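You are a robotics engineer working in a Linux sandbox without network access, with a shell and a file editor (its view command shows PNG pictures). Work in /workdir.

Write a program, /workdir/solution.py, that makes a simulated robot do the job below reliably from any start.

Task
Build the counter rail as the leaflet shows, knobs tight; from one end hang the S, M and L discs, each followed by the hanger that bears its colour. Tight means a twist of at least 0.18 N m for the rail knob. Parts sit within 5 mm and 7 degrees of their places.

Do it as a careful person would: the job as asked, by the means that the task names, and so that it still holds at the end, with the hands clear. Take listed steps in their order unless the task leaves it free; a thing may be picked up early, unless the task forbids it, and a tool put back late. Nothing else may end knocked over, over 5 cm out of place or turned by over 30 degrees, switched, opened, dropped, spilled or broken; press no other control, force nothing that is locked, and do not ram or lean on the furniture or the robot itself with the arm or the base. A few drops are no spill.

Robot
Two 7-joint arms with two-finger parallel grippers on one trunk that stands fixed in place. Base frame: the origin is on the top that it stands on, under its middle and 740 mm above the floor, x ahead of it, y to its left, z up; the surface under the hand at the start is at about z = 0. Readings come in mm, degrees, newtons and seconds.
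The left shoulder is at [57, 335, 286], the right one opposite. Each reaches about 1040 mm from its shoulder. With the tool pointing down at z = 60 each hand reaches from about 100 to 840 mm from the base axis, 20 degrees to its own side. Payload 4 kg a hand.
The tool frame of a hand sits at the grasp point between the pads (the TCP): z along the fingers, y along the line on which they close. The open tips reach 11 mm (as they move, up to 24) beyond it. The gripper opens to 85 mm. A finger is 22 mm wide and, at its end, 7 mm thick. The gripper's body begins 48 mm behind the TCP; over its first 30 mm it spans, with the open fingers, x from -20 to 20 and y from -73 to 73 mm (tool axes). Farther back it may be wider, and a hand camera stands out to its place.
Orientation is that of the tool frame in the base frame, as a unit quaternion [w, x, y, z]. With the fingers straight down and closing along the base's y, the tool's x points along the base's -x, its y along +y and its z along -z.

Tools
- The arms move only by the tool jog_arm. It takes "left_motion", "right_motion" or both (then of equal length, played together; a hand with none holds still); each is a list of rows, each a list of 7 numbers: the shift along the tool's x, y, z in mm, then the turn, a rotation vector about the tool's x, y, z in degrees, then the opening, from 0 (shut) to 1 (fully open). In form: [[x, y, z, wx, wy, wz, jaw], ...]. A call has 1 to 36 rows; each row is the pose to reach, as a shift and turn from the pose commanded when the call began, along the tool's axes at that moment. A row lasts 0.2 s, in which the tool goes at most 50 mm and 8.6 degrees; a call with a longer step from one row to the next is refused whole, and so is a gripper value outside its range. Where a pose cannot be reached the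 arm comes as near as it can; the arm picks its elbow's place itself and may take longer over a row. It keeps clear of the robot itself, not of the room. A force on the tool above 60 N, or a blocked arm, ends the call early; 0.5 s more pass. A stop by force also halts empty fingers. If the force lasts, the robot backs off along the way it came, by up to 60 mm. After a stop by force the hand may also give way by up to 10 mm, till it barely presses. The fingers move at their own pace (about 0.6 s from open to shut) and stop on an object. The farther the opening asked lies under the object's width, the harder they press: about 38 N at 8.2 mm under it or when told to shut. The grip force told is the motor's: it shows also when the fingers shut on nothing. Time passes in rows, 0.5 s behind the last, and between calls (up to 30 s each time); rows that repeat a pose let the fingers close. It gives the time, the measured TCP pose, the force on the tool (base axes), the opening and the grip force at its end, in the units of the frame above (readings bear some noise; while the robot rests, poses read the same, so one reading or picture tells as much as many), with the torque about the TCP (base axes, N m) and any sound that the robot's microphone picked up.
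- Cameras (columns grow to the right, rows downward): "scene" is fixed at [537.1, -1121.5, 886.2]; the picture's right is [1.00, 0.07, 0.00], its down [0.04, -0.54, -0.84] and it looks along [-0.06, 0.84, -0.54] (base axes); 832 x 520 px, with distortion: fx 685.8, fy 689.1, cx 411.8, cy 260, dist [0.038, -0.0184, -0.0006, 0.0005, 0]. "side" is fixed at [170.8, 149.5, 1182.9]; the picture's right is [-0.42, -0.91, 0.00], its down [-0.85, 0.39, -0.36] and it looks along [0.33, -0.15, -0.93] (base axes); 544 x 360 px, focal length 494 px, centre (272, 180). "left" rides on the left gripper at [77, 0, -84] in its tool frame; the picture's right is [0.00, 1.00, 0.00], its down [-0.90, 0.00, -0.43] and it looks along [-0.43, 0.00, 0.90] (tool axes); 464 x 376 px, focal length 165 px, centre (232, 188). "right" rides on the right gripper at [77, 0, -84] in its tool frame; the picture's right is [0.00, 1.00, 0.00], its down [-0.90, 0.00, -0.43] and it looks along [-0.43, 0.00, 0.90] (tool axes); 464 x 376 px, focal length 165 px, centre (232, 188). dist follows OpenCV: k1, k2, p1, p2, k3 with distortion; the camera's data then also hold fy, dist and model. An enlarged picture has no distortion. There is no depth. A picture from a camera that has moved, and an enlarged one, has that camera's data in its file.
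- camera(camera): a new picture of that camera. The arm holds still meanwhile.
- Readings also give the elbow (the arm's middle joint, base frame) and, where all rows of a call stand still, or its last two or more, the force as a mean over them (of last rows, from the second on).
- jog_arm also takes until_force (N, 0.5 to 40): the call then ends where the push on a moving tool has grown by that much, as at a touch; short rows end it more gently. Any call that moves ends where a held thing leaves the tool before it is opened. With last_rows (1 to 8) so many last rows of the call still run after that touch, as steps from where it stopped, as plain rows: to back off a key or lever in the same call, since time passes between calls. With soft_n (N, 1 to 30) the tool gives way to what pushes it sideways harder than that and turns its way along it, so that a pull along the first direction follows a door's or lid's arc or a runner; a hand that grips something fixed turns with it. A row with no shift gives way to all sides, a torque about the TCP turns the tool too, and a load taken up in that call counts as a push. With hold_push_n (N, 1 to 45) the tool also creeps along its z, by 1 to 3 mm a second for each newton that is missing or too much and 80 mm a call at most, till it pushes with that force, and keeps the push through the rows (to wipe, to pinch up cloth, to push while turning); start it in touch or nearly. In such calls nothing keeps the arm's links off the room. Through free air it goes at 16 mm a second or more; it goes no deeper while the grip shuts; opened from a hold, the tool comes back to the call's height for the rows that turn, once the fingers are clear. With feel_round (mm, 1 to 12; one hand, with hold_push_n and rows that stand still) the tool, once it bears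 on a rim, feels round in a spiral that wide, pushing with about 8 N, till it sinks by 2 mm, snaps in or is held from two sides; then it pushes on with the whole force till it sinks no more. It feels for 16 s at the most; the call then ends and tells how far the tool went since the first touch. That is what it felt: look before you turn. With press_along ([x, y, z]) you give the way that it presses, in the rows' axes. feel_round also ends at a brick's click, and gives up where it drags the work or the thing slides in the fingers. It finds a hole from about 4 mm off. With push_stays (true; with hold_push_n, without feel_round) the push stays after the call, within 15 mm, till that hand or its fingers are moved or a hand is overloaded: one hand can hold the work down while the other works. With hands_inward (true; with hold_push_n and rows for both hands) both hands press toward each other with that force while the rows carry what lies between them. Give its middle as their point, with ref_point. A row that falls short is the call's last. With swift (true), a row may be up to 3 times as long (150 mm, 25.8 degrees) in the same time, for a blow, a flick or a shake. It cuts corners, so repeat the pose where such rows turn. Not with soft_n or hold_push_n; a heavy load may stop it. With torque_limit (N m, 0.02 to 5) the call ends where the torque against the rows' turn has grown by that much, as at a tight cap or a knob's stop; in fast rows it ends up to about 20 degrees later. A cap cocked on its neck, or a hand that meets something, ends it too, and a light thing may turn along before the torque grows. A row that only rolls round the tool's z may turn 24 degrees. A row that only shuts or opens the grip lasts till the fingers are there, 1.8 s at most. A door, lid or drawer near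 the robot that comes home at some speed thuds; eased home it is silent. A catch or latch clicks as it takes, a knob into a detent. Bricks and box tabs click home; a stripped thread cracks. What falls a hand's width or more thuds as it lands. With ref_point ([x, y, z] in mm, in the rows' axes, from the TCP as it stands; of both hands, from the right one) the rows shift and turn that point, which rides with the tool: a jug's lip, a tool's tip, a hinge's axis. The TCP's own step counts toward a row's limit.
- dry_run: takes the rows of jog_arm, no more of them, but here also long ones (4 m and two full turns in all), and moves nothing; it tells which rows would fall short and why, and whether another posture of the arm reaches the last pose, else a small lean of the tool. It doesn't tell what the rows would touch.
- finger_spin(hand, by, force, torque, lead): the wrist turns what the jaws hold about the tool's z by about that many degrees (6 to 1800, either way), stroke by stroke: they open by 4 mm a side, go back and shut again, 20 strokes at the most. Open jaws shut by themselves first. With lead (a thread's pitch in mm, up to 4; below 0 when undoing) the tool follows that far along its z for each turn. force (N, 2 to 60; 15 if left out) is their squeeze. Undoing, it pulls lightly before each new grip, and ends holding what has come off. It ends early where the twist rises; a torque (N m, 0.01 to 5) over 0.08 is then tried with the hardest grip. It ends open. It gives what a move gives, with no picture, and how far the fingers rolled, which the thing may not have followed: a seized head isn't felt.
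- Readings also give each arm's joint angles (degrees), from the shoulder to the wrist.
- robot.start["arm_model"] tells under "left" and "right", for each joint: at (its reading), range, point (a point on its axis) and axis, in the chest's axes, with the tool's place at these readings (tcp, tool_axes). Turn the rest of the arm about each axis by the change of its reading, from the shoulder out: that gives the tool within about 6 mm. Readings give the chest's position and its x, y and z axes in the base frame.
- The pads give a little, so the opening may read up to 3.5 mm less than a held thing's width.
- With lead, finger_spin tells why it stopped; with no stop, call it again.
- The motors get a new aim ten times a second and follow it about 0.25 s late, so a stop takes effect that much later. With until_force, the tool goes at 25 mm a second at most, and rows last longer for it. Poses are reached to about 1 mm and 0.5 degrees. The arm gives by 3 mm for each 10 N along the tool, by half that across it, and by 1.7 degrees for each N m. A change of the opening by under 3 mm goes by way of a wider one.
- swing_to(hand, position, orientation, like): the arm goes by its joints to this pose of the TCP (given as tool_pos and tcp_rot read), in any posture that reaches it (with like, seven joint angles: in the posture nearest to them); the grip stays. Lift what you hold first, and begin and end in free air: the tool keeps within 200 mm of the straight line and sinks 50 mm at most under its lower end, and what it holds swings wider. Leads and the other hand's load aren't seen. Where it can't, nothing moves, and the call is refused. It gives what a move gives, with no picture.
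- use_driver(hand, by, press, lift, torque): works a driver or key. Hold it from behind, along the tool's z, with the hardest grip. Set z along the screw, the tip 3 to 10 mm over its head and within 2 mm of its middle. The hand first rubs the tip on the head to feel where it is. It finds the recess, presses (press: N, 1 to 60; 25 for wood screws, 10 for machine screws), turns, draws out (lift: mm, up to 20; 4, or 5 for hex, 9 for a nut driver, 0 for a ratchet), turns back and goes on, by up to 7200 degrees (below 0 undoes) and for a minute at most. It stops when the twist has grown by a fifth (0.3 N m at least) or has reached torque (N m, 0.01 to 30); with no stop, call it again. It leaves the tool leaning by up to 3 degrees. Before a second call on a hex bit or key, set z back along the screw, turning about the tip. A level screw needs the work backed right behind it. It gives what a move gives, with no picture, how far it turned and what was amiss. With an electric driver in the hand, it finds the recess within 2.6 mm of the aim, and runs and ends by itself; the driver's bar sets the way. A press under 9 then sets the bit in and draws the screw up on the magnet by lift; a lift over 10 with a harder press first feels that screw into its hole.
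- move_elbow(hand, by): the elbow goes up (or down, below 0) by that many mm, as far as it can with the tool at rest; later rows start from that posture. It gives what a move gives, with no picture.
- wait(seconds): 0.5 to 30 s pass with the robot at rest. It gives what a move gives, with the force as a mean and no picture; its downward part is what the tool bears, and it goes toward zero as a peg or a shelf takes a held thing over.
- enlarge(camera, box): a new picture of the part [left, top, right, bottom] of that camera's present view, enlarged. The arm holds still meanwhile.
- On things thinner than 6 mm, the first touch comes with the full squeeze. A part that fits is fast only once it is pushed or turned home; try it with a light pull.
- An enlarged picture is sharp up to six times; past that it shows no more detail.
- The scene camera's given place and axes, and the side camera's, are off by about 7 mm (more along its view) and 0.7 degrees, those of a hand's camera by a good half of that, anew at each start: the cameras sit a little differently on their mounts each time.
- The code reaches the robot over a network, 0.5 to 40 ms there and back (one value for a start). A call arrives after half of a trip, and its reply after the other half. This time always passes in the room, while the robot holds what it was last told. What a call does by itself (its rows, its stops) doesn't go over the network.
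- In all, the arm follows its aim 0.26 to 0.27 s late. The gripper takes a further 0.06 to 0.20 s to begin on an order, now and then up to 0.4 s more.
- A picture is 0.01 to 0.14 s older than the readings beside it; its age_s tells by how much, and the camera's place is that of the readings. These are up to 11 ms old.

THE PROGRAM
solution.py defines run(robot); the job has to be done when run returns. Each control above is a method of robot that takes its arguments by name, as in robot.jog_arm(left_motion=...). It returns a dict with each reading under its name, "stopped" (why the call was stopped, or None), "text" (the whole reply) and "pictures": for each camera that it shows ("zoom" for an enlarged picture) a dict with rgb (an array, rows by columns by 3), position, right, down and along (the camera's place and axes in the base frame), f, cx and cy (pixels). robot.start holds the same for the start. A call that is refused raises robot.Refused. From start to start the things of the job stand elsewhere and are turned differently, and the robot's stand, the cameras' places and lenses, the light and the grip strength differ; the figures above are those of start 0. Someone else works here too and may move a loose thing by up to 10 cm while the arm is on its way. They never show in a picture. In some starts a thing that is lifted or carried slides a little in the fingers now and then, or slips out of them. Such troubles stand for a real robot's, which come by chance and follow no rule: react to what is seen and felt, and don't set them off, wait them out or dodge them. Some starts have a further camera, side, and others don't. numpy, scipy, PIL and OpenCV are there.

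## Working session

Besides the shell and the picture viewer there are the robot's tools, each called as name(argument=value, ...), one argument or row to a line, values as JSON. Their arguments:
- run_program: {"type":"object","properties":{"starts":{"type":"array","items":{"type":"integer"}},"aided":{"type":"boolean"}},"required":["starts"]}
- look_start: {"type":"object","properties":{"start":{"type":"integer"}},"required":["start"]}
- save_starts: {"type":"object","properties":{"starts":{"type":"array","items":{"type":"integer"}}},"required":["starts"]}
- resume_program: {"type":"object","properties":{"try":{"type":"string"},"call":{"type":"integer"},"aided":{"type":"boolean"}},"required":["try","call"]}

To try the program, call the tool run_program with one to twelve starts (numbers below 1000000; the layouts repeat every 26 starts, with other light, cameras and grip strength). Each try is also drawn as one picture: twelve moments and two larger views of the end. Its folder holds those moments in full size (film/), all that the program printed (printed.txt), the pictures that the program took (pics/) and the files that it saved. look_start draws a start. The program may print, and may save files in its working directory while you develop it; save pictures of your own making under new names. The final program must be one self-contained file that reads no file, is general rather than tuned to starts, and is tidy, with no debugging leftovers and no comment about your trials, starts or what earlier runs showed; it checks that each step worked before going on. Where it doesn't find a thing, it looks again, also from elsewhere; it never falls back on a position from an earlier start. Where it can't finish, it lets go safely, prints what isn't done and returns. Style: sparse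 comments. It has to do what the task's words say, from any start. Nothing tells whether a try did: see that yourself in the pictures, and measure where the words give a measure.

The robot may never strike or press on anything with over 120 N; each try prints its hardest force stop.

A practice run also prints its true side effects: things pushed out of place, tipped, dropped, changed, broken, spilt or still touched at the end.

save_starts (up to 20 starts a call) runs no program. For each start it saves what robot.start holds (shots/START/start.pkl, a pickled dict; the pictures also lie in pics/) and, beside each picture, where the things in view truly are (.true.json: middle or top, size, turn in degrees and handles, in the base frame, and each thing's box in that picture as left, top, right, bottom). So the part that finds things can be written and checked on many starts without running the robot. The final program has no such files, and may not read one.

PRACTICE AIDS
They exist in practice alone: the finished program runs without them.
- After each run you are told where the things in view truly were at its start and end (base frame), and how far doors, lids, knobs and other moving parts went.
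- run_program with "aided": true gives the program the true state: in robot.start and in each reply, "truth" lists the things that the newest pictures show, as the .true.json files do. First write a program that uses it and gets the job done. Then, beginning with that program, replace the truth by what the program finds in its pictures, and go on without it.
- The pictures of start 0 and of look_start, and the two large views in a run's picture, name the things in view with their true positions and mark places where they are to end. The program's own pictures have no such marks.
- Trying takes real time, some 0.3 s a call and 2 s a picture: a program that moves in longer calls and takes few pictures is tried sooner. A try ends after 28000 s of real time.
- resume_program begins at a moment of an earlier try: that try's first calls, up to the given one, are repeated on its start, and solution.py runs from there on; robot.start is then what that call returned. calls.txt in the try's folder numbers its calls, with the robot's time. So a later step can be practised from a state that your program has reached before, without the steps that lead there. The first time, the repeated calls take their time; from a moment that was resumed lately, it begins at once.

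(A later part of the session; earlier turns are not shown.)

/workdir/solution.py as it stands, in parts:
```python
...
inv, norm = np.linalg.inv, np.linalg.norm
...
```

run_program(
  starts=[500,501,502,503,504,505,506,507,508,509,510,511],
)

```text
start 500: the program ran to its end; ended at 1069 s after 573 calls; force stops 0; side effects: none; picture: runs/044_start500/film.png
truly, at the start (base frame, mm): rail upright middle [629.0, 290.0, 117.0], turned 45.0 degrees; rail upright middle [693.0, 353.0, 117.0], turned 45.0 degrees; notched bar middle [580.0, -57.0, 29.0], turned 45.0 degrees; yellow size disc middle [774.0, 293.0, 48.0], turned 45.0 degrees; small child hanger middle [266.0, -215.0, 86.0], turned 45.0 degrees; green size disc middle [697.0, 216.0, 48.0], turned 45.0 degrees; medium child hanger middle [227.0, -254.0, 86.0], turned 45.0 degrees; red size disc middle [735.0, 254.0, 48.0], turned 45.0 degrees; large child hanger middle [304.0, -176.0, 86.0], turned 45.0 degrees; rail knob middle [774.0, 145.0, 25.0], turned 45.0 degrees; rail knob middle [838.0, 208.0, 25.0], turned 45.0 degrees; rail foot middle [488.0, 35.0, 26.0], turned 45.0 degrees; rail board middle [502.0, 21.0, 32.0], turned 45.0 degrees
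truly, at the end (base frame, mm): rail upright middle [354.0, -99.0, 121.0], turned 43.0 degrees; rail upright middle [622.0, 169.0, 121.0], turned -47.0 degrees; notched bar middle [488.0, 36.0, 205.0], turned 45.0 degrees; yellow size disc middle [399.0, -53.0, 202.0], turned 45.0 degrees; small child hanger middle [433.0, -15.0, 139.0], turned 45.0 degrees; green size disc middle [470.0, 17.0, 202.0], turned 45.0 degrees; medium child hanger middle [505.0, 54.0, 139.0], turned 45.0 degrees; red size disc middle [541.0, 88.0, 202.0], turned 45.0 degrees; large child hanger middle [576.0, 124.0, 139.0], turned 45.0 degrees; rail knob middle [354.0, -99.0, 229.0], turned 145.0 degrees; rail knob middle [622.0, 169.0, 229.0], turned -150.0 degrees
The rail is built and hung.

start 501: the program ran to its end; ended at 1165 s after 643 calls; force stops 0; side effects: none; picture: runs/044_start501/film.png
truly, at the start (base frame, mm): rail upright middle [629.0, 290.0, 117.0], turned 45.0 degrees; rail upright middle [693.0, 353.0, 117.0], turned 45.0 degrees; notched bar middle [580.0, -57.0, 29.0], turned 45.0 degrees; yellow size disc middle [774.0, 293.0, 48.0], turned 45.0 degrees; small child hanger middle [266.0, -215.0, 86.0], turned 45.0 degrees; green size disc middle [697.0, 216.0, 48.0], turned 45.0 degrees; medium child hanger middle [227.0, -254.0, 86.0], turned 45.0 degrees; red size disc middle [735.0, 254.0, 48.0], turned 45.0 degrees; large child hanger middle [304.0, -176.0, 86.0], turned 45.0 degrees; rail knob middle [774.0, 145.0, 25.0], turned 45.0 degrees; rail knob middle [838.0, 208.0, 25.0], turned 45.0 degrees; rail foot middle [488.0, 35.0, 26.0], turned 45.0 degrees; rail board middle [502.0, 21.0, 32.0], turned 45.0 degrees
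truly, at the end (base frame, mm): rail upright middle [354.0, -99.0, 121.0], turned 44.0 degrees; rail upright middle [622.0, 169.0, 121.0], turned -46.0 degrees; notched bar middle [488.0, 35.0, 205.0], turned 45.0 degrees; yellow size disc middle [399.0, -53.0, 202.0], turned 45.0 degrees; small child hanger middle [435.0, -17.0, 139.0], turned 45.0 degrees; green size disc middle [470.0, 17.0, 202.0], turned 45.0 degrees; medium child hanger middle [504.0, 55.0, 139.0], turned 45.0 degrees; red size disc middle [541.0, 88.0, 202.0], turned 45.0 degrees; large child hanger middle [574.0, 126.0, 139.0], turned 45.0 degrees; rail knob middle [354.0, -99.0, 229.0], turned 129.0 degrees; rail knob middle [622.0, 169.0, 229.0], turned -174.0 degrees
second knob: the second knob is not where it was
The rail is built and hung.

start 502: the program ran to its end; ended at 1074 s after 572 calls; force stops 0; side effects: none; picture: runs/044_start502/film.png
truly, at the start (base frame, mm): rail upright middle [629.0, 290.0, 117.0], turned 45.0 degrees; rail upright middle [693.0, 353.0, 117.0], turned 45.0 degrees; notched bar middle [580.0, -57.0, 29.0], turned 45.0 degrees; yellow size disc middle [774.0, 293.0, 48.0], turned 45.0 degrees; small child hanger middle [266.0, -215.0, 86.0], turned 45.0 degrees; green size disc middle [697.0, 216.0, 48.0], turned 45.0 degrees; medium child hanger middle [227.0, -254.0, 86.0], turned 45.0 degrees; red size disc middle [735.0, 254.0, 48.0], turned 45.0 degrees; large child hanger middle [304.0, -176.0, 86.0], turned 45.0 degrees; rail knob middle [774.0, 145.0, 25.0], turned 45.0 degrees; rail knob middle [838.0, 208.0, 25.0], turned 45.0 degrees; rail foot middle [488.0, 35.0, 26.0], turned 45.0 degrees; rail board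 middle [502.0, 21.0, 32.0], turned 45.0 degrees
truly, at the end (base frame, mm): rail upright middle [354.0, -99.0, 121.0], turned 43.0 degrees; rail upright middle [622.0, 170.0, 121.0], turned -47.0 degrees; notched bar middle [488.0, 36.0, 205.0], turned 45.0 degrees; yellow size disc middle [399.0, -54.0, 202.0], turned 45.0 degrees; small child hanger middle [433.0, -16.0, 139.0], turned 45.0 degrees; green size disc middle [471.0, 17.0, 202.0], turned 45.0 degrees; medium child hanger middle [504.0, 54.0, 139.0], turned 45.0 degrees; red size disc middle [541.0, 88.0, 202.0], turned 46.0 degrees; large child hanger middle [576.0, 123.0, 139.0], turned 45.0 degrees; rail knob middle [354.0, -99.0, 229.0], turned 131.0 degrees; rail knob middle [622.0, 169.0, 229.0], turned -158.0 degrees; rail leaflet middle [274.0, 225.0, 133.0], turned 39.0 degrees
The rail is built and hung.

start 503: the program ran to its end; ended at 1077 s after 574 calls; force stops 0; side effects: none; picture: runs/044_start503/film.png
truly, at the start (base frame, mm): rail upright middle [629.0, 290.0, 117.0], turned 45.0 degrees; rail upright middle [693.0, 353.0, 117.0], turned 45.0 degrees; notched bar middle [580.0, -57.0, 29.0], turned 45.0 degrees; yellow size disc middle [774.0, 293.0, 48.0], turned 45.0 degrees; small child hanger middle [266.0, -215.0, 86.0], turned 45.0 degrees; green size disc middle [697.0, 216.0, 48.0], turned 45.0 degrees; medium child hanger middle [227.0, -254.0, 86.0], turned 45.0 degrees; red size disc middle [735.0, 254.0, 48.0], turned 45.0 degrees; large child hanger middle [304.0, -176.0, 86.0], turned 45.0 degrees; rail knob middle [774.0, 145.0, 25.0], turned 45.0 degrees; rail knob middle [838.0, 208.0, 25.0], turned 45.0 degrees; rail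 foot middle [488.0, 35.0, 26.0], turned 45.0 degrees; rail board middle [502.0, 21.0, 32.0], turned 45.0 degrees
truly, at the end (base frame, mm): rail upright middle [354.0, -99.0, 121.0], turned 44.0 degrees; rail upright middle [622.0, 170.0, 121.0], turned -47.0 degrees; notched bar middle [488.0, 36.0, 205.0], turned 45.0 degrees; yellow size disc middle [400.0, -53.0, 202.0], turned 45.0 degrees; small child hanger middle [434.0, -16.0, 139.0], turned 45.0 degrees; green size disc middle [471.0, 18.0, 202.0], turned 45.0 degrees; medium child hanger middle [504.0, 53.0, 139.0], turned 45.0 degrees; red size disc middle [541.0, 89.0, 202.0], turned 45.0 degrees; large child hanger middle [576.0, 125.0, 139.0], turned 45.0 degrees; rail knob middle [354.0, -99.0, 229.0], turned 147.0 degrees; rail knob middle [622.0, 170.0, 229.0], turned -151.0 degrees; rail leaflet middle [300.0, 247.0, 133.0], turned 45.0 degrees
The rail is built and hung.

start 504: the program ran to its end; ended at 1057 s after 574 calls; force stops 0; side effects: none; picture: runs/044_start504/film.png
truly, at the start (base frame, mm): rail upright middle [629.0, 290.0, 117.0], turned 45.0 degrees; rail upright middle [693.0, 353.0, 117.0], turned 45.0 degrees; notched bar middle [580.0, -57.0, 29.0], turned 45.0 degrees; yellow size disc middle [774.0, 293.0, 48.0], turned 45.0 degrees; small child hanger middle [266.0, -215.0, 86.0], turned 45.0 degrees; green size disc middle [697.0, 216.0, 48.0], turned 45.0 degrees; medium child hanger middle [227.0, -254.0, 86.0], turned 45.0 degrees; red size disc middle [735.0, 254.0, 48.0], turned 45.0 degrees; large child hanger middle [304.0, -176.0, 86.0], turned 45.0 degrees; rail knob middle [774.0, 145.0, 25.0], turned 45.0 degrees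; rail knob middle [838.0, 208.0, 25.0], turned 45.0 degrees; rail foot middle [488.0, 35.0, 26.0], turned 45.0 degrees; rail board middle [502.0, 21.0, 32.0], turned 45.0 degrees
truly, at the end (base frame, mm): rail upright middle [354.0, -99.0, 121.0], turned 43.0 degrees; rail upright middle [622.0, 169.0, 121.0], turned -47.0 degrees; notched bar middle [488.0, 35.0, 205.0], turned 45.0 degrees; yellow size disc middle [400.0, -53.0, 202.0], turned 46.0 degrees; small child hanger middle [435.0, -18.0, 139.0], turned 45.0 degrees; green size disc middle [470.0, 17.0, 202.0], turned 45.0 degrees; medium child hanger middle [505.0, 53.0, 139.0], turned 45.0 degrees; red size disc middle [541.0, 88.0, 202.0], turned 45.0 degrees; large child hanger middle [576.0, 124.0, 139.0], turned 45.0 degrees; rail knob middle [354.0, -99.0, 229.0], turned 134.0 degrees; rail knob middle [622.0, 169.0, 229.0], turned -105.0 degrees; rail leaflet middle [267.0, 223.0, 133.0], turned 49.0 degrees
The rail is built and hung.

start 505: the program ran to its end; ended at 1705 s after 1070 calls; force stops 0; side effects: none; picture: runs/044_start505/film.png
truly, at the start (base frame, mm): rail upright middle [594.0, 254.0, 117.0], turned 45.0 degrees; rail upright middle [658.0, 318.0, 117.0], turned 45.0 degrees; notched bar middle [544.0, -92.0, 29.0], turned 45.0 degrees; yellow size disc middle [739.0, 258.0, 48.0], turned 45.0 degrees; small child hanger middle [230.0, -251.0, 86.0], turned 45.0 degrees; green size disc middle [661.0, 180.0, 48.0], turned 45.0 degrees; medium child hanger middle [191.0, -290.0, 86.0], turned 45.0 degrees; red size disc middle [700.0, 219.0, 48.0], turned 45.0 degrees; large child hanger middle [269.0, -212.0, 86.0], turned 45.0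 degrees; rail knob middle [739.0, 109.0, 25.0], turned 45.0 degrees; rail knob middle [803.0, 173.0, 25.0], turned 45.0 degrees; rail foot middle [453.0, 0.0, 26.0], turned 45.0 degrees; rail board middle [467.0, -14.0, 32.0], turned 45.0 degrees
truly, at the end (base frame, mm): rail upright middle [319.0, -134.0, 121.0], turned -136.0 degrees; rail upright middle [587.0, 134.0, 121.0], turned 43.0 degrees; notched bar middle [453.0, 0.0, 205.0], turned 45.0 degrees; yellow size disc middle [365.0, -89.0, 202.0], turned 45.0 degrees; small child hanger middle [399.0, -53.0, 139.0], turned 45.0 degrees; green size disc middle [435.0, -19.0, 202.0], turned 45.0 degrees; medium child hanger middle [470.0, 17.0, 139.0], turned 45.0 degrees; red size disc middle [506.0, 52.0, 202.0], turned 45.0 degrees; large child hanger middle [540.0, 89.0, 139.0], turned 45.0 degrees; rail knob middle [319.0, -134.0, 229.0], turned 110.0 degrees; rail knob middle [587.0, 134.0, 229.0], turned 178.0 degrees; rail leaflet middle [289.0, 245.0, 133.0], turned 41.0 degrees
truly, parts that move: white sample box right side turns from 90 (shut) to 0 (open) degrees: 0 at the start, 0 to 0 on the way, 0 at the end; white sample box right back ear turns from 90 (shut) to 0 (open) degrees: 0 at the start, 0 to 0 on the way, 0 at the end; white sample box right front ear turns from 90 (shut) to 0 (open) degrees: -0 at the start, -0 to -0 on the way, -0 at the end
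first upright: the part slipped in the fingers
first knob: the part slipped in the fingers
first knob: the fingers closed to 0.0 mm, not to 27.6
The rail is built and hung.

start 506: the program ran to its end; ended at 1323 s after 799 calls; force stops 0; side effects: none; picture: runs/044_start506/film.png
truly, at the start (base frame, mm): rail upright middle [594.0, 254.0, 117.0], turned 45.0 degrees; rail upright middle [658.0, 318.0, 117.0], turned 45.0 degrees; notched bar middle [544.0, -92.0, 29.0], turned 45.0 degrees; yellow size disc middle [739.0, 258.0, 48.0], turned 45.0 degrees; small child hanger middle [230.0, -251.0, 86.0], turned 45.0 degrees; green size disc middle [661.0, 180.0, 48.0], turned 45.0 degrees; medium child hanger middle [191.0, -290.0, 86.0], turned 45.0 degrees; red size disc middle [700.0, 219.0, 48.0], turned 45.0 degrees; large child hanger middle [269.0, -212.0, 86.0], turned 45.0 degrees; rail knob middle [739.0, 109.0, 25.0], turned 45.0 degrees; rail knob middle [803.0, 173.0, 25.0], turned 45.0 degrees; rail foot middle [453.0, 0.0, 26.0], turned 45.0 degrees; rail board middle [467.0, -14.0, 32.0], turned 45.0 degrees
truly, at the end (base frame, mm): rail upright middle [319.0, -134.0, 121.0], turned 44.0 degrees; rail upright middle [587.0, 134.0, 121.0], turned 44.0 degrees; notched bar middle [453.0, 0.0, 205.0], turned 45.0 degrees; yellow size disc middle [365.0, -89.0, 202.0], turned 45.0 degrees; small child hanger middle [399.0, -52.0, 139.0], turned 45.0 degrees; green size disc middle [435.0, -18.0, 202.0], turned 45.0 degrees; medium child hanger middle [470.0, 19.0, 139.0], turned 45.0 degrees; red size disc middle [506.0, 53.0, 202.0], turned -135.0 degrees; large child hanger middle [542.0, 87.0, 139.0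], turned 45.0 degrees; rail knob middle [319.0, -134.0, 229.0], turned 146.0 degrees; rail knob middle [587.0, 134.0, 229.0], turned 152.0 degrees; rail leaflet middle [285.0, 243.0, 133.0], turned 37.0 degrees
first knob: the part slipped in the fingers
red disc: the part slipped in the fingers
The rail is built and hung.

start 507: the program ran to its end; ended at 1100 s after 602 calls; force stops 0; side effects: none; picture: runs/044_start507/film.png
truly, at the start (base frame, mm): rail upright middle [629.0, 290.0, 117.0], turned 45.0 degrees; rail upright middle [693.0, 354.0, 117.0], turned 45.0 degrees; notched bar middle [580.0, -57.0, 29.0], turned 45.0 degrees; yellow size disc middle [774.0, 293.0, 48.0], turned 45.0 degrees; small child hanger middle [266.0, -215.0, 86.0], turned 45.0 degrees; green size disc middle [697.0, 216.0, 48.0], turned 45.0 degrees; medium child hanger middle [227.0, -254.0, 86.0], turned 45.0 degrees; red size disc middle [735.0, 255.0, 48.0], turned 45.0 degrees; large child hanger middle [304.0, -176.0, 86.0], turned 45.0 degrees; rail knob middle [774.0, 145.0, 25.0], turned 45.0 degrees; rail knob middle [838.0, 209.0, 25.0], turned 45.0 degrees; rail foot middle [488.0, 35.0, 26.0], turned 45.0 degrees; rail board middle [502.0, 21.0, 32.0], turned 45.0 degrees; rail leaflet middle [274.0, 203.0, 133.0], turned 44.0 degrees
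truly, at the end (base frame, mm): rail upright middle [354.0, -99.0, 121.0], turned 44.0 degrees; rail upright middle [622.0, 169.0, 121.0], turned -47.0 degrees; notched bar middle [488.0, 35.0, 205.0], turned 45.0 degrees; yellow size disc middle [400.0, -52.0, 202.0], turned 45.0 degrees; small child hanger middle [435.0, -17.0, 139.0], turned 45.0 degrees; green size disc middle [470.0, 18.0, 202.0], turned 45.0 degrees; medium child hanger middle [505.0, 53.0, 139.0], turned 45.0 degrees; red size disc middle [541.0, 89.0, 202.0], turned 45.0 degrees; large child hanger middle [579.0, 123.0, 139.0], turned 45.0 degrees; rail knob middle [354.0, -99.0, 229.0], turned 129.0 degrees; rail knob middle [622.0, 169.0, 229.0], turned -159.0 degrees; rail leaflet middle [274.0, 203.0, 133.0], turned 44.0 degrees
second upright: the part slipped in the fingers
second upright: the hand met something on its way
The rail is built and hung.

start 508: the program ran to its end; ended at 1060 s after 564 calls; force stops 0; side effects: none; picture: runs/044_start508/film.png
truly, at the start (base frame, mm): rail upright middle [629.0, 290.0, 117.0], turned 45.0 degrees; rail upright middle [693.0, 353.0, 117.0], turned 45.0 degrees; notched bar middle [580.0, -57.0, 29.0], turned 45.0 degrees; yellow size disc middle [774.0, 293.0, 48.0], turned 45.0 degrees; small child hanger middle [266.0, -215.0, 86.0], turned 45.0 degrees; green size disc middle [697.0, 216.0, 48.0], turned 45.0 degrees; medium child hanger middle [227.0, -254.0, 86.0], turned 45.0 degrees; red size disc middle [735.0, 254.0, 48.0], turned 45.0 degrees; large child hanger middle [304.0, -176.0, 86.0], turned 45.0 degrees; rail knob middle [774.0, 145.0, 25.0], turned 45.0 degrees; rail knob middle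 [838.0, 208.0, 25.0], turned 45.0 degrees; rail foot middle [488.0, 35.0, 26.0], turned 45.0 degrees; rail board middle [502.0, 21.0, 32.0], turned 45.0 degrees
truly, at the end (base frame, mm): rail upright middle [354.0, -99.0, 121.0], turned 43.0 degrees; rail upright middle [622.0, 169.0, 121.0], turned -47.0 degrees; notched bar middle [488.0, 35.0, 205.0], turned 45.0 degrees; yellow size disc middle [399.0, -53.0, 202.0], turned 45.0 degrees; small child hanger middle [435.0, -17.0, 139.0], turned 45.0 degrees; green size disc middle [470.0, 17.0, 202.0], turned 46.0 degrees; medium child hanger middle [505.0, 54.0, 139.0], turned 45.0 degrees; red size disc middle [541.0, 88.0, 202.0], turned 45.0 degrees; large child hanger middle [575.0, 125.0, 139.0], turned 45.0 degrees; rail knob middle [354.0, -99.0, 229.0], turned 135.0 degrees; rail knob middle [622.0, 169.0, 229.0], turned 119.0 degrees
The rail is built and hung.

start 509: the program ran to its end; ended at 1048 s after 567 calls; force stops 0; side effects: none; picture: runs/044_start509/film.png
truly, at the start (base frame, mm): rail upright middle [629.0, 290.0, 117.0], turned 45.0 degrees; rail upright middle [693.0, 353.0, 117.0], turned 45.0 degrees; notched bar middle [580.0, -57.0, 29.0], turned 45.0 degrees; yellow size disc middle [774.0, 293.0, 48.0], turned 45.0 degrees; small child hanger middle [266.0, -215.0, 86.0], turned 45.0 degrees; green size disc middle [697.0, 216.0, 48.0], turned 45.0 degrees; medium child hanger middle [227.0, -254.0, 86.0], turned 45.0 degrees; red size disc middle [735.0, 254.0, 48.0], turned 45.0 degrees; large child hanger middle [304.0, -176.0, 86.0], turned 45.0 degrees; rail knob middle [774.0, 145.0, 25.0], turned 45.0 degrees; rail knob middle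 [838.0, 208.0, 25.0], turned 45.0 degrees; rail foot middle [488.0, 35.0, 26.0], turned 45.0 degrees; rail board middle [502.0, 21.0, 32.0], turned 45.0 degrees
truly, at the end (base frame, mm): rail upright middle [354.0, -99.0, 121.0], turned 43.0 degrees; rail upright middle [622.0, 169.0, 121.0], turned -47.0 degrees; notched bar middle [488.0, 36.0, 205.0], turned 45.0 degrees; yellow size disc middle [399.0, -54.0, 202.0], turned 45.0 degrees; small child hanger middle [433.0, -16.0, 139.0], turned 45.0 degrees; green size disc middle [470.0, 17.0, 202.0], turned 45.0 degrees; medium child hanger middle [505.0, 53.0, 139.0], turned 45.0 degrees; red size disc middle [541.0, 88.0, 202.0], turned 45.0 degrees; large child hanger middle [575.0, 124.0, 139.0], turned 45.0 degrees; rail knob middle [354.0, -99.0, 229.0], turned 145.0 degrees; rail knob middle [622.0, 169.0, 229.0], turned 114.0 degrees; rail leaflet middle [296.0, 240.0, 133.0], turned 42.0 degrees
The rail is built and hung.

start 510: the program ran to its end; ended at 1044 s after 571 calls; force stops 0; side effects: none; picture: runs/044_start510/film.png
truly, at the start (base frame, mm): rail upright middle [629.0, 290.0, 117.0], turned 45.0 degrees; rail upright middle [693.0, 353.0, 117.0], turned 45.0 degrees; notched bar middle [580.0, -57.0, 29.0], turned 45.0 degrees; yellow size disc middle [774.0, 293.0, 48.0], turned 45.0 degrees; small child hanger middle [266.0, -215.0, 86.0], turned 45.0 degrees; green size disc middle [697.0, 216.0, 48.0], turned 45.0 degrees; medium child hanger middle [227.0, -254.0, 86.0], turned 45.0 degrees; red size disc middle [735.0, 254.0, 48.0], turned 45.0 degrees; large child hanger middle [304.0, -176.0, 86.0], turned 45.0 degrees; rail knob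 middle [774.0, 145.0, 25.0], turned 45.0 degrees; rail knob middle [838.0, 208.0, 25.0], turned 45.0 degrees; rail foot middle [488.0, 35.0, 26.0], turned 45.0 degrees; rail board middle [502.0, 21.0, 32.0], turned 45.0 degrees; rail leaflet middle [243.0, 179.0, 133.0], turned 45.0 degrees
truly, at the end (base frame, mm): rail upright middle [353.0, -99.0, 121.0], turned 44.0 degrees; rail upright middle [622.0, 170.0, 121.0], turned -47.0 degrees; notched bar middle [488.0, 35.0, 205.0], turned 45.0 degrees; yellow size disc middle [400.0, -53.0, 202.0], turned 45.0 degrees; small child hanger middle [435.0, -17.0, 139.0], turned 45.0 degrees; green size disc middle [471.0, 19.0, 202.0], turned 45.0 degrees; medium child hanger middle [504.0, 54.0, 139.0], turned 45.0 degrees; red size disc middle [541.0, 88.0, 202.0], turned 45.0 degrees; large child hanger middle [575.0, 125.0, 139.0], turned 45.0 degrees; rail knob middle [353.0, -99.0, 229.0], turned 133.0 degrees; rail knob middle [622.0, 170.0, 229.0], turned -143.0 degrees
The rail is built and hung.

start 511: the program ran to its end; ended at 1041 s after 565 calls; force stops 0; side effects: none; picture: runs/044_start511/film.png
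truly, at the start (base frame, mm): rail upright middle [629.0, 290.0, 117.0], turned 45.0 degrees; rail upright middle [693.0, 353.0, 117.0], turned 45.0 degrees; notched bar middle [580.0, -57.0, 29.0], turned 45.0 degrees; yellow size disc middle [774.0, 293.0, 48.0], turned 45.0 degrees; small child hanger middle [266.0, -215.0, 86.0], turned 45.0 degrees; green size disc middle [697.0, 216.0, 48.0], turned 45.0 degrees; medium child hanger middle [227.0, -254.0, 86.0], turned 45.0 degrees; red size disc middle [735.0, 254.0, 48.0], turned 45.0 degrees; large child hanger middle [304.0, -176.0, 86.0], turned 45.0 degrees; rail knob middle [774.0, 145.0, 25.0], turned 45.0 degrees; rail knob middle [838.0, 208.0, 25.0], turned 45.0 degrees; rail foot middle [488.0, 35.0, 26.0], turned 45.0 degrees; rail board middle [502.0, 21.0, 32.0], turned 45.0 degrees
truly, at the end (base frame, mm): rail upright middle [354.0, -99.0, 121.0], turned 43.0 degrees; rail upright middle [622.0, 169.0, 121.0], turned -47.0 degrees; notched bar middle [488.0, 35.0, 205.0], turned 45.0 degrees; yellow size disc middle [399.0, -53.0, 202.0], turned 45.0 degrees; small child hanger middle [434.0, -16.0, 139.0], turned 45.0 degrees; green size disc middle [471.0, 17.0, 202.0], turned 45.0 degrees; medium child hanger middle [505.0, 54.0, 139.0], turned 45.0 degrees; red size disc middle [541.0, 88.0, 202.0], turned 45.0 degrees; large child hanger middle [576.0, 125.0, 139.0], turned 45.0 degrees; rail knob middle [354.0, -99.0, 229.0], turned 125.0 degrees; rail knob middle [622.0, 169.0, 229.0], turned -118.0 degrees
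The rail is built and hung.
```

```bash
cd /workdir; cmp solution.py dev/final_v1.py && echo same; python - <<'E'
import numpy as np
far,near=np.array([487.83,35.07]),np.array([452.6,-0.2]); u=np.array([1,1])/2**.5
xs=[-190,190,0,-125,-75,-25,25,75,125,-190,190]
R={500:(far,"354 -99 622 169 488 36 399 -53 433 -15 470 17 505 54 541 88 576 124 354 -99 622 169"),
501:(far,"354 -99 622 169 488 35 399 -53 435 -17 470 17 504 55 541 88 574 126 354 -99 622 169"),
502:(far,"354 -99 622 170 488 36 399 -54 433 -16 471 17 504 54 541 88 576 123 354 -99 622 169"),
503:(far,"354 -99 622 170 488 36 400 -53 434 -16 471 18 504 53 541 89 576 125 354 -99 622 170"),
504:(far,"354 -99 622 169 488 35 400 -53 435 -18 470 17 505 53 541 88 576 124 354 -99 622 169"),
505:(near,"319 -134 587 134 453 0 365 -89 399 -53 435 -19 470 17 506 52 540 89 319 -134 587 134"),
506:(near,"319 -134 587 134 453 0 365 -89 399 -52 435 -18 470 19 506 53 542 87 319 -134 587 134"),
507:(far,"354 -99 622 169 488 35 400 -52 435 -17 470 18 505 53 541 89 579 123 354 -99 622 169"),
508:(far,"354 -99 622 169 488 35 399 -53 435 -17 470 17 505 54 541 88 575 125 354 -99 622 169"),
509:(far,"354 -99 622 169 488 36 399 -54 433 -16 470 17 505 53 541 88 575 124 354 -99 622 169"),
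510:(far,"353 -99 622 170 488 35 400 -53 435 -17 471 19 504 54 541 88 575 125 353 -99 622 170"),
511:(far,"354 -99 622 169 488 35 399 -53 434 -16 471 17 505 54 541 88 576 125 354 -99 622 169")}
for k,(o,s) in R.items():
    p=np.array(s.split(),float).reshape(-1,2); print(k,np.linalg.norm(p-(o+np.outer(xs,u)),axis=1).max().round(1),end='; ')
E
```

```text
same
500 3.5; 501 3.4; 502 2.7; 503 2.1; 504 0.6; 505 1.3; 506 1.6; 507 2.8; 508 2.0; 509 2.7; 510 2.0; 511 2.1; 
```

View /workdir/runs/044_start505/film.png

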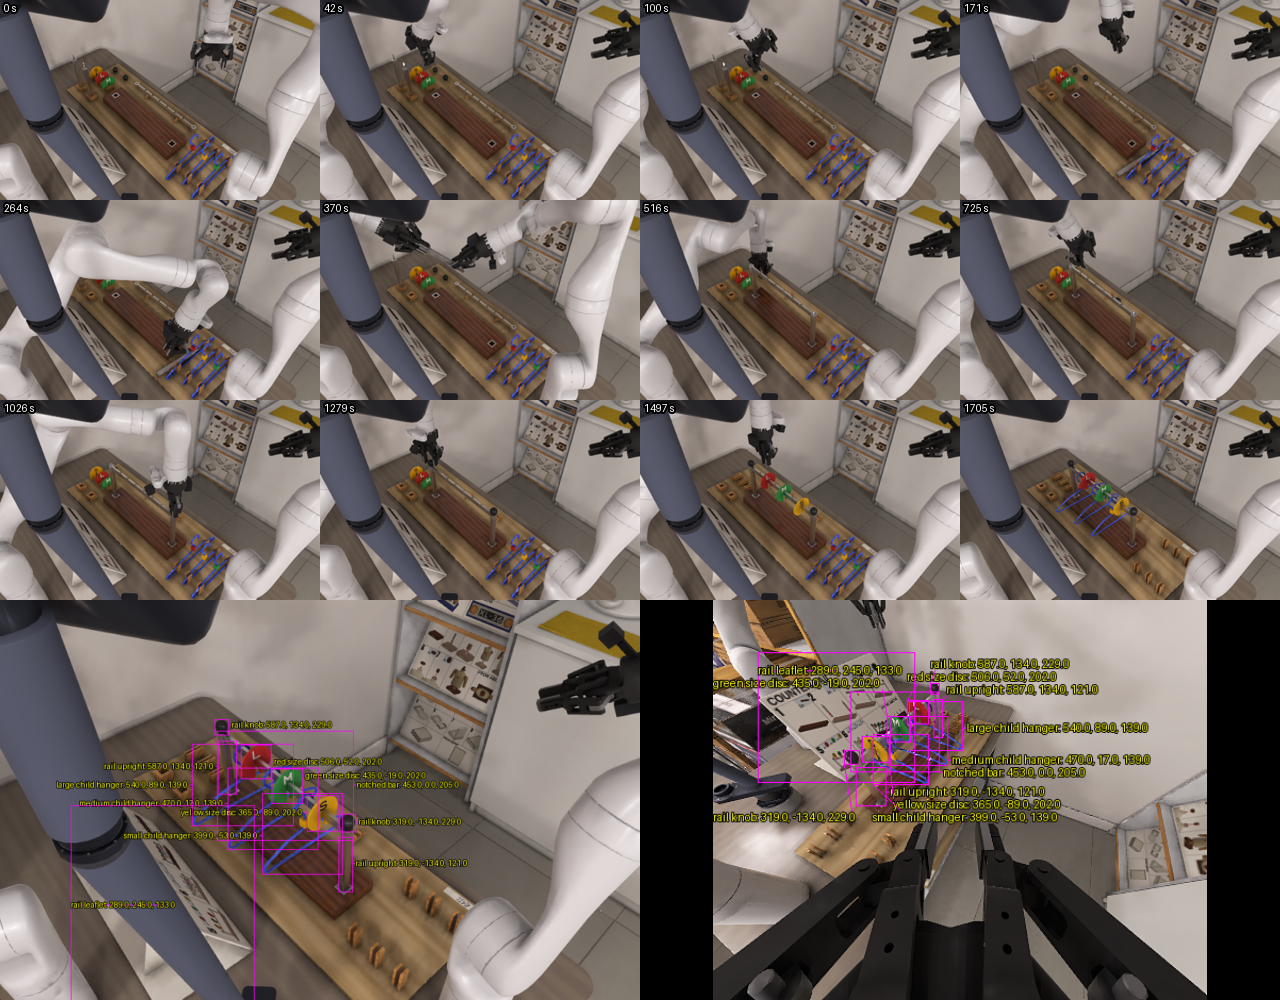

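View /workdir/runs/044_start507/film.png

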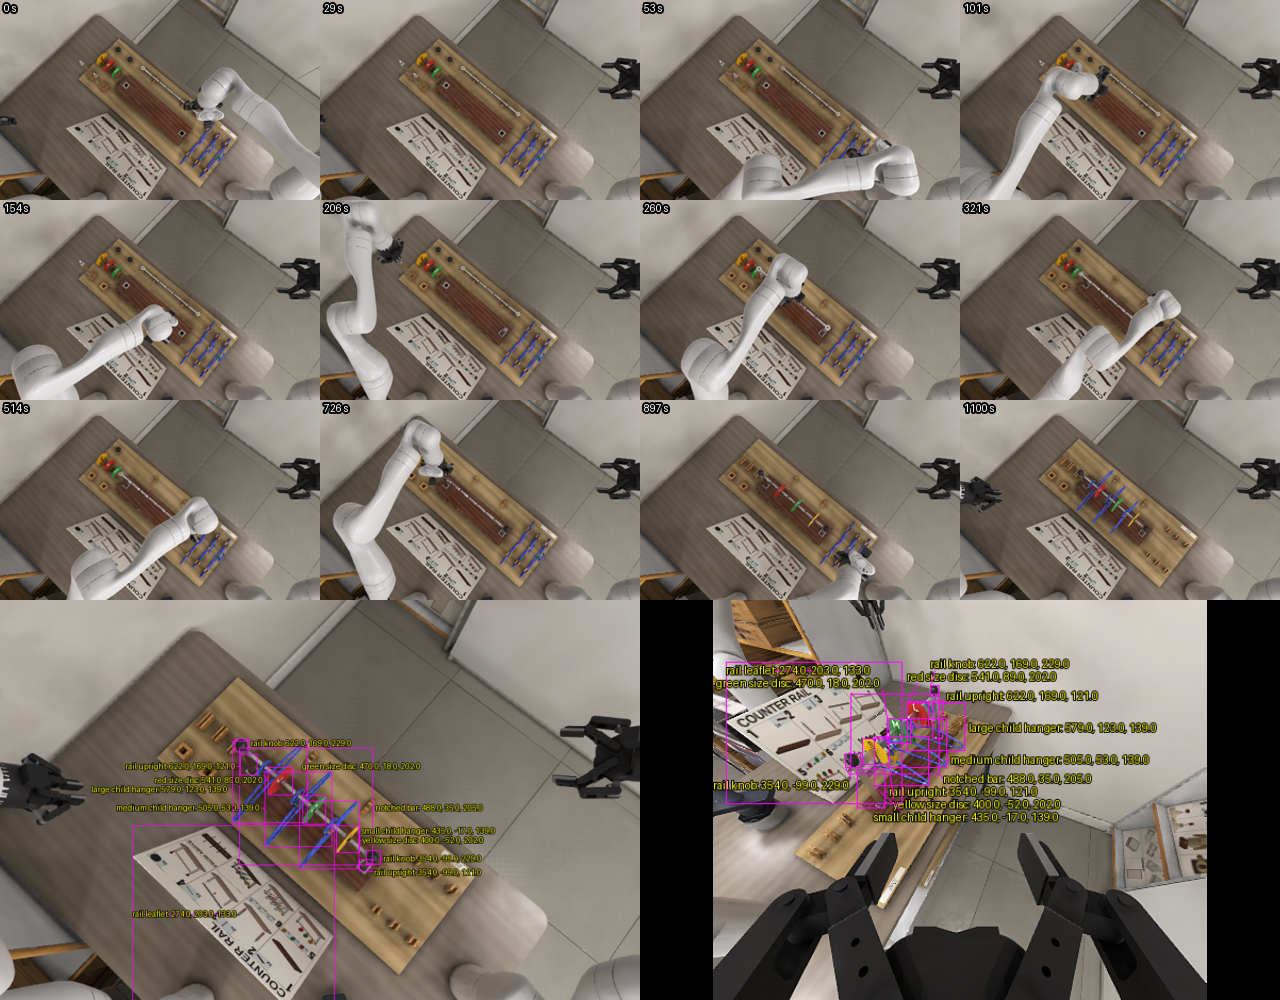

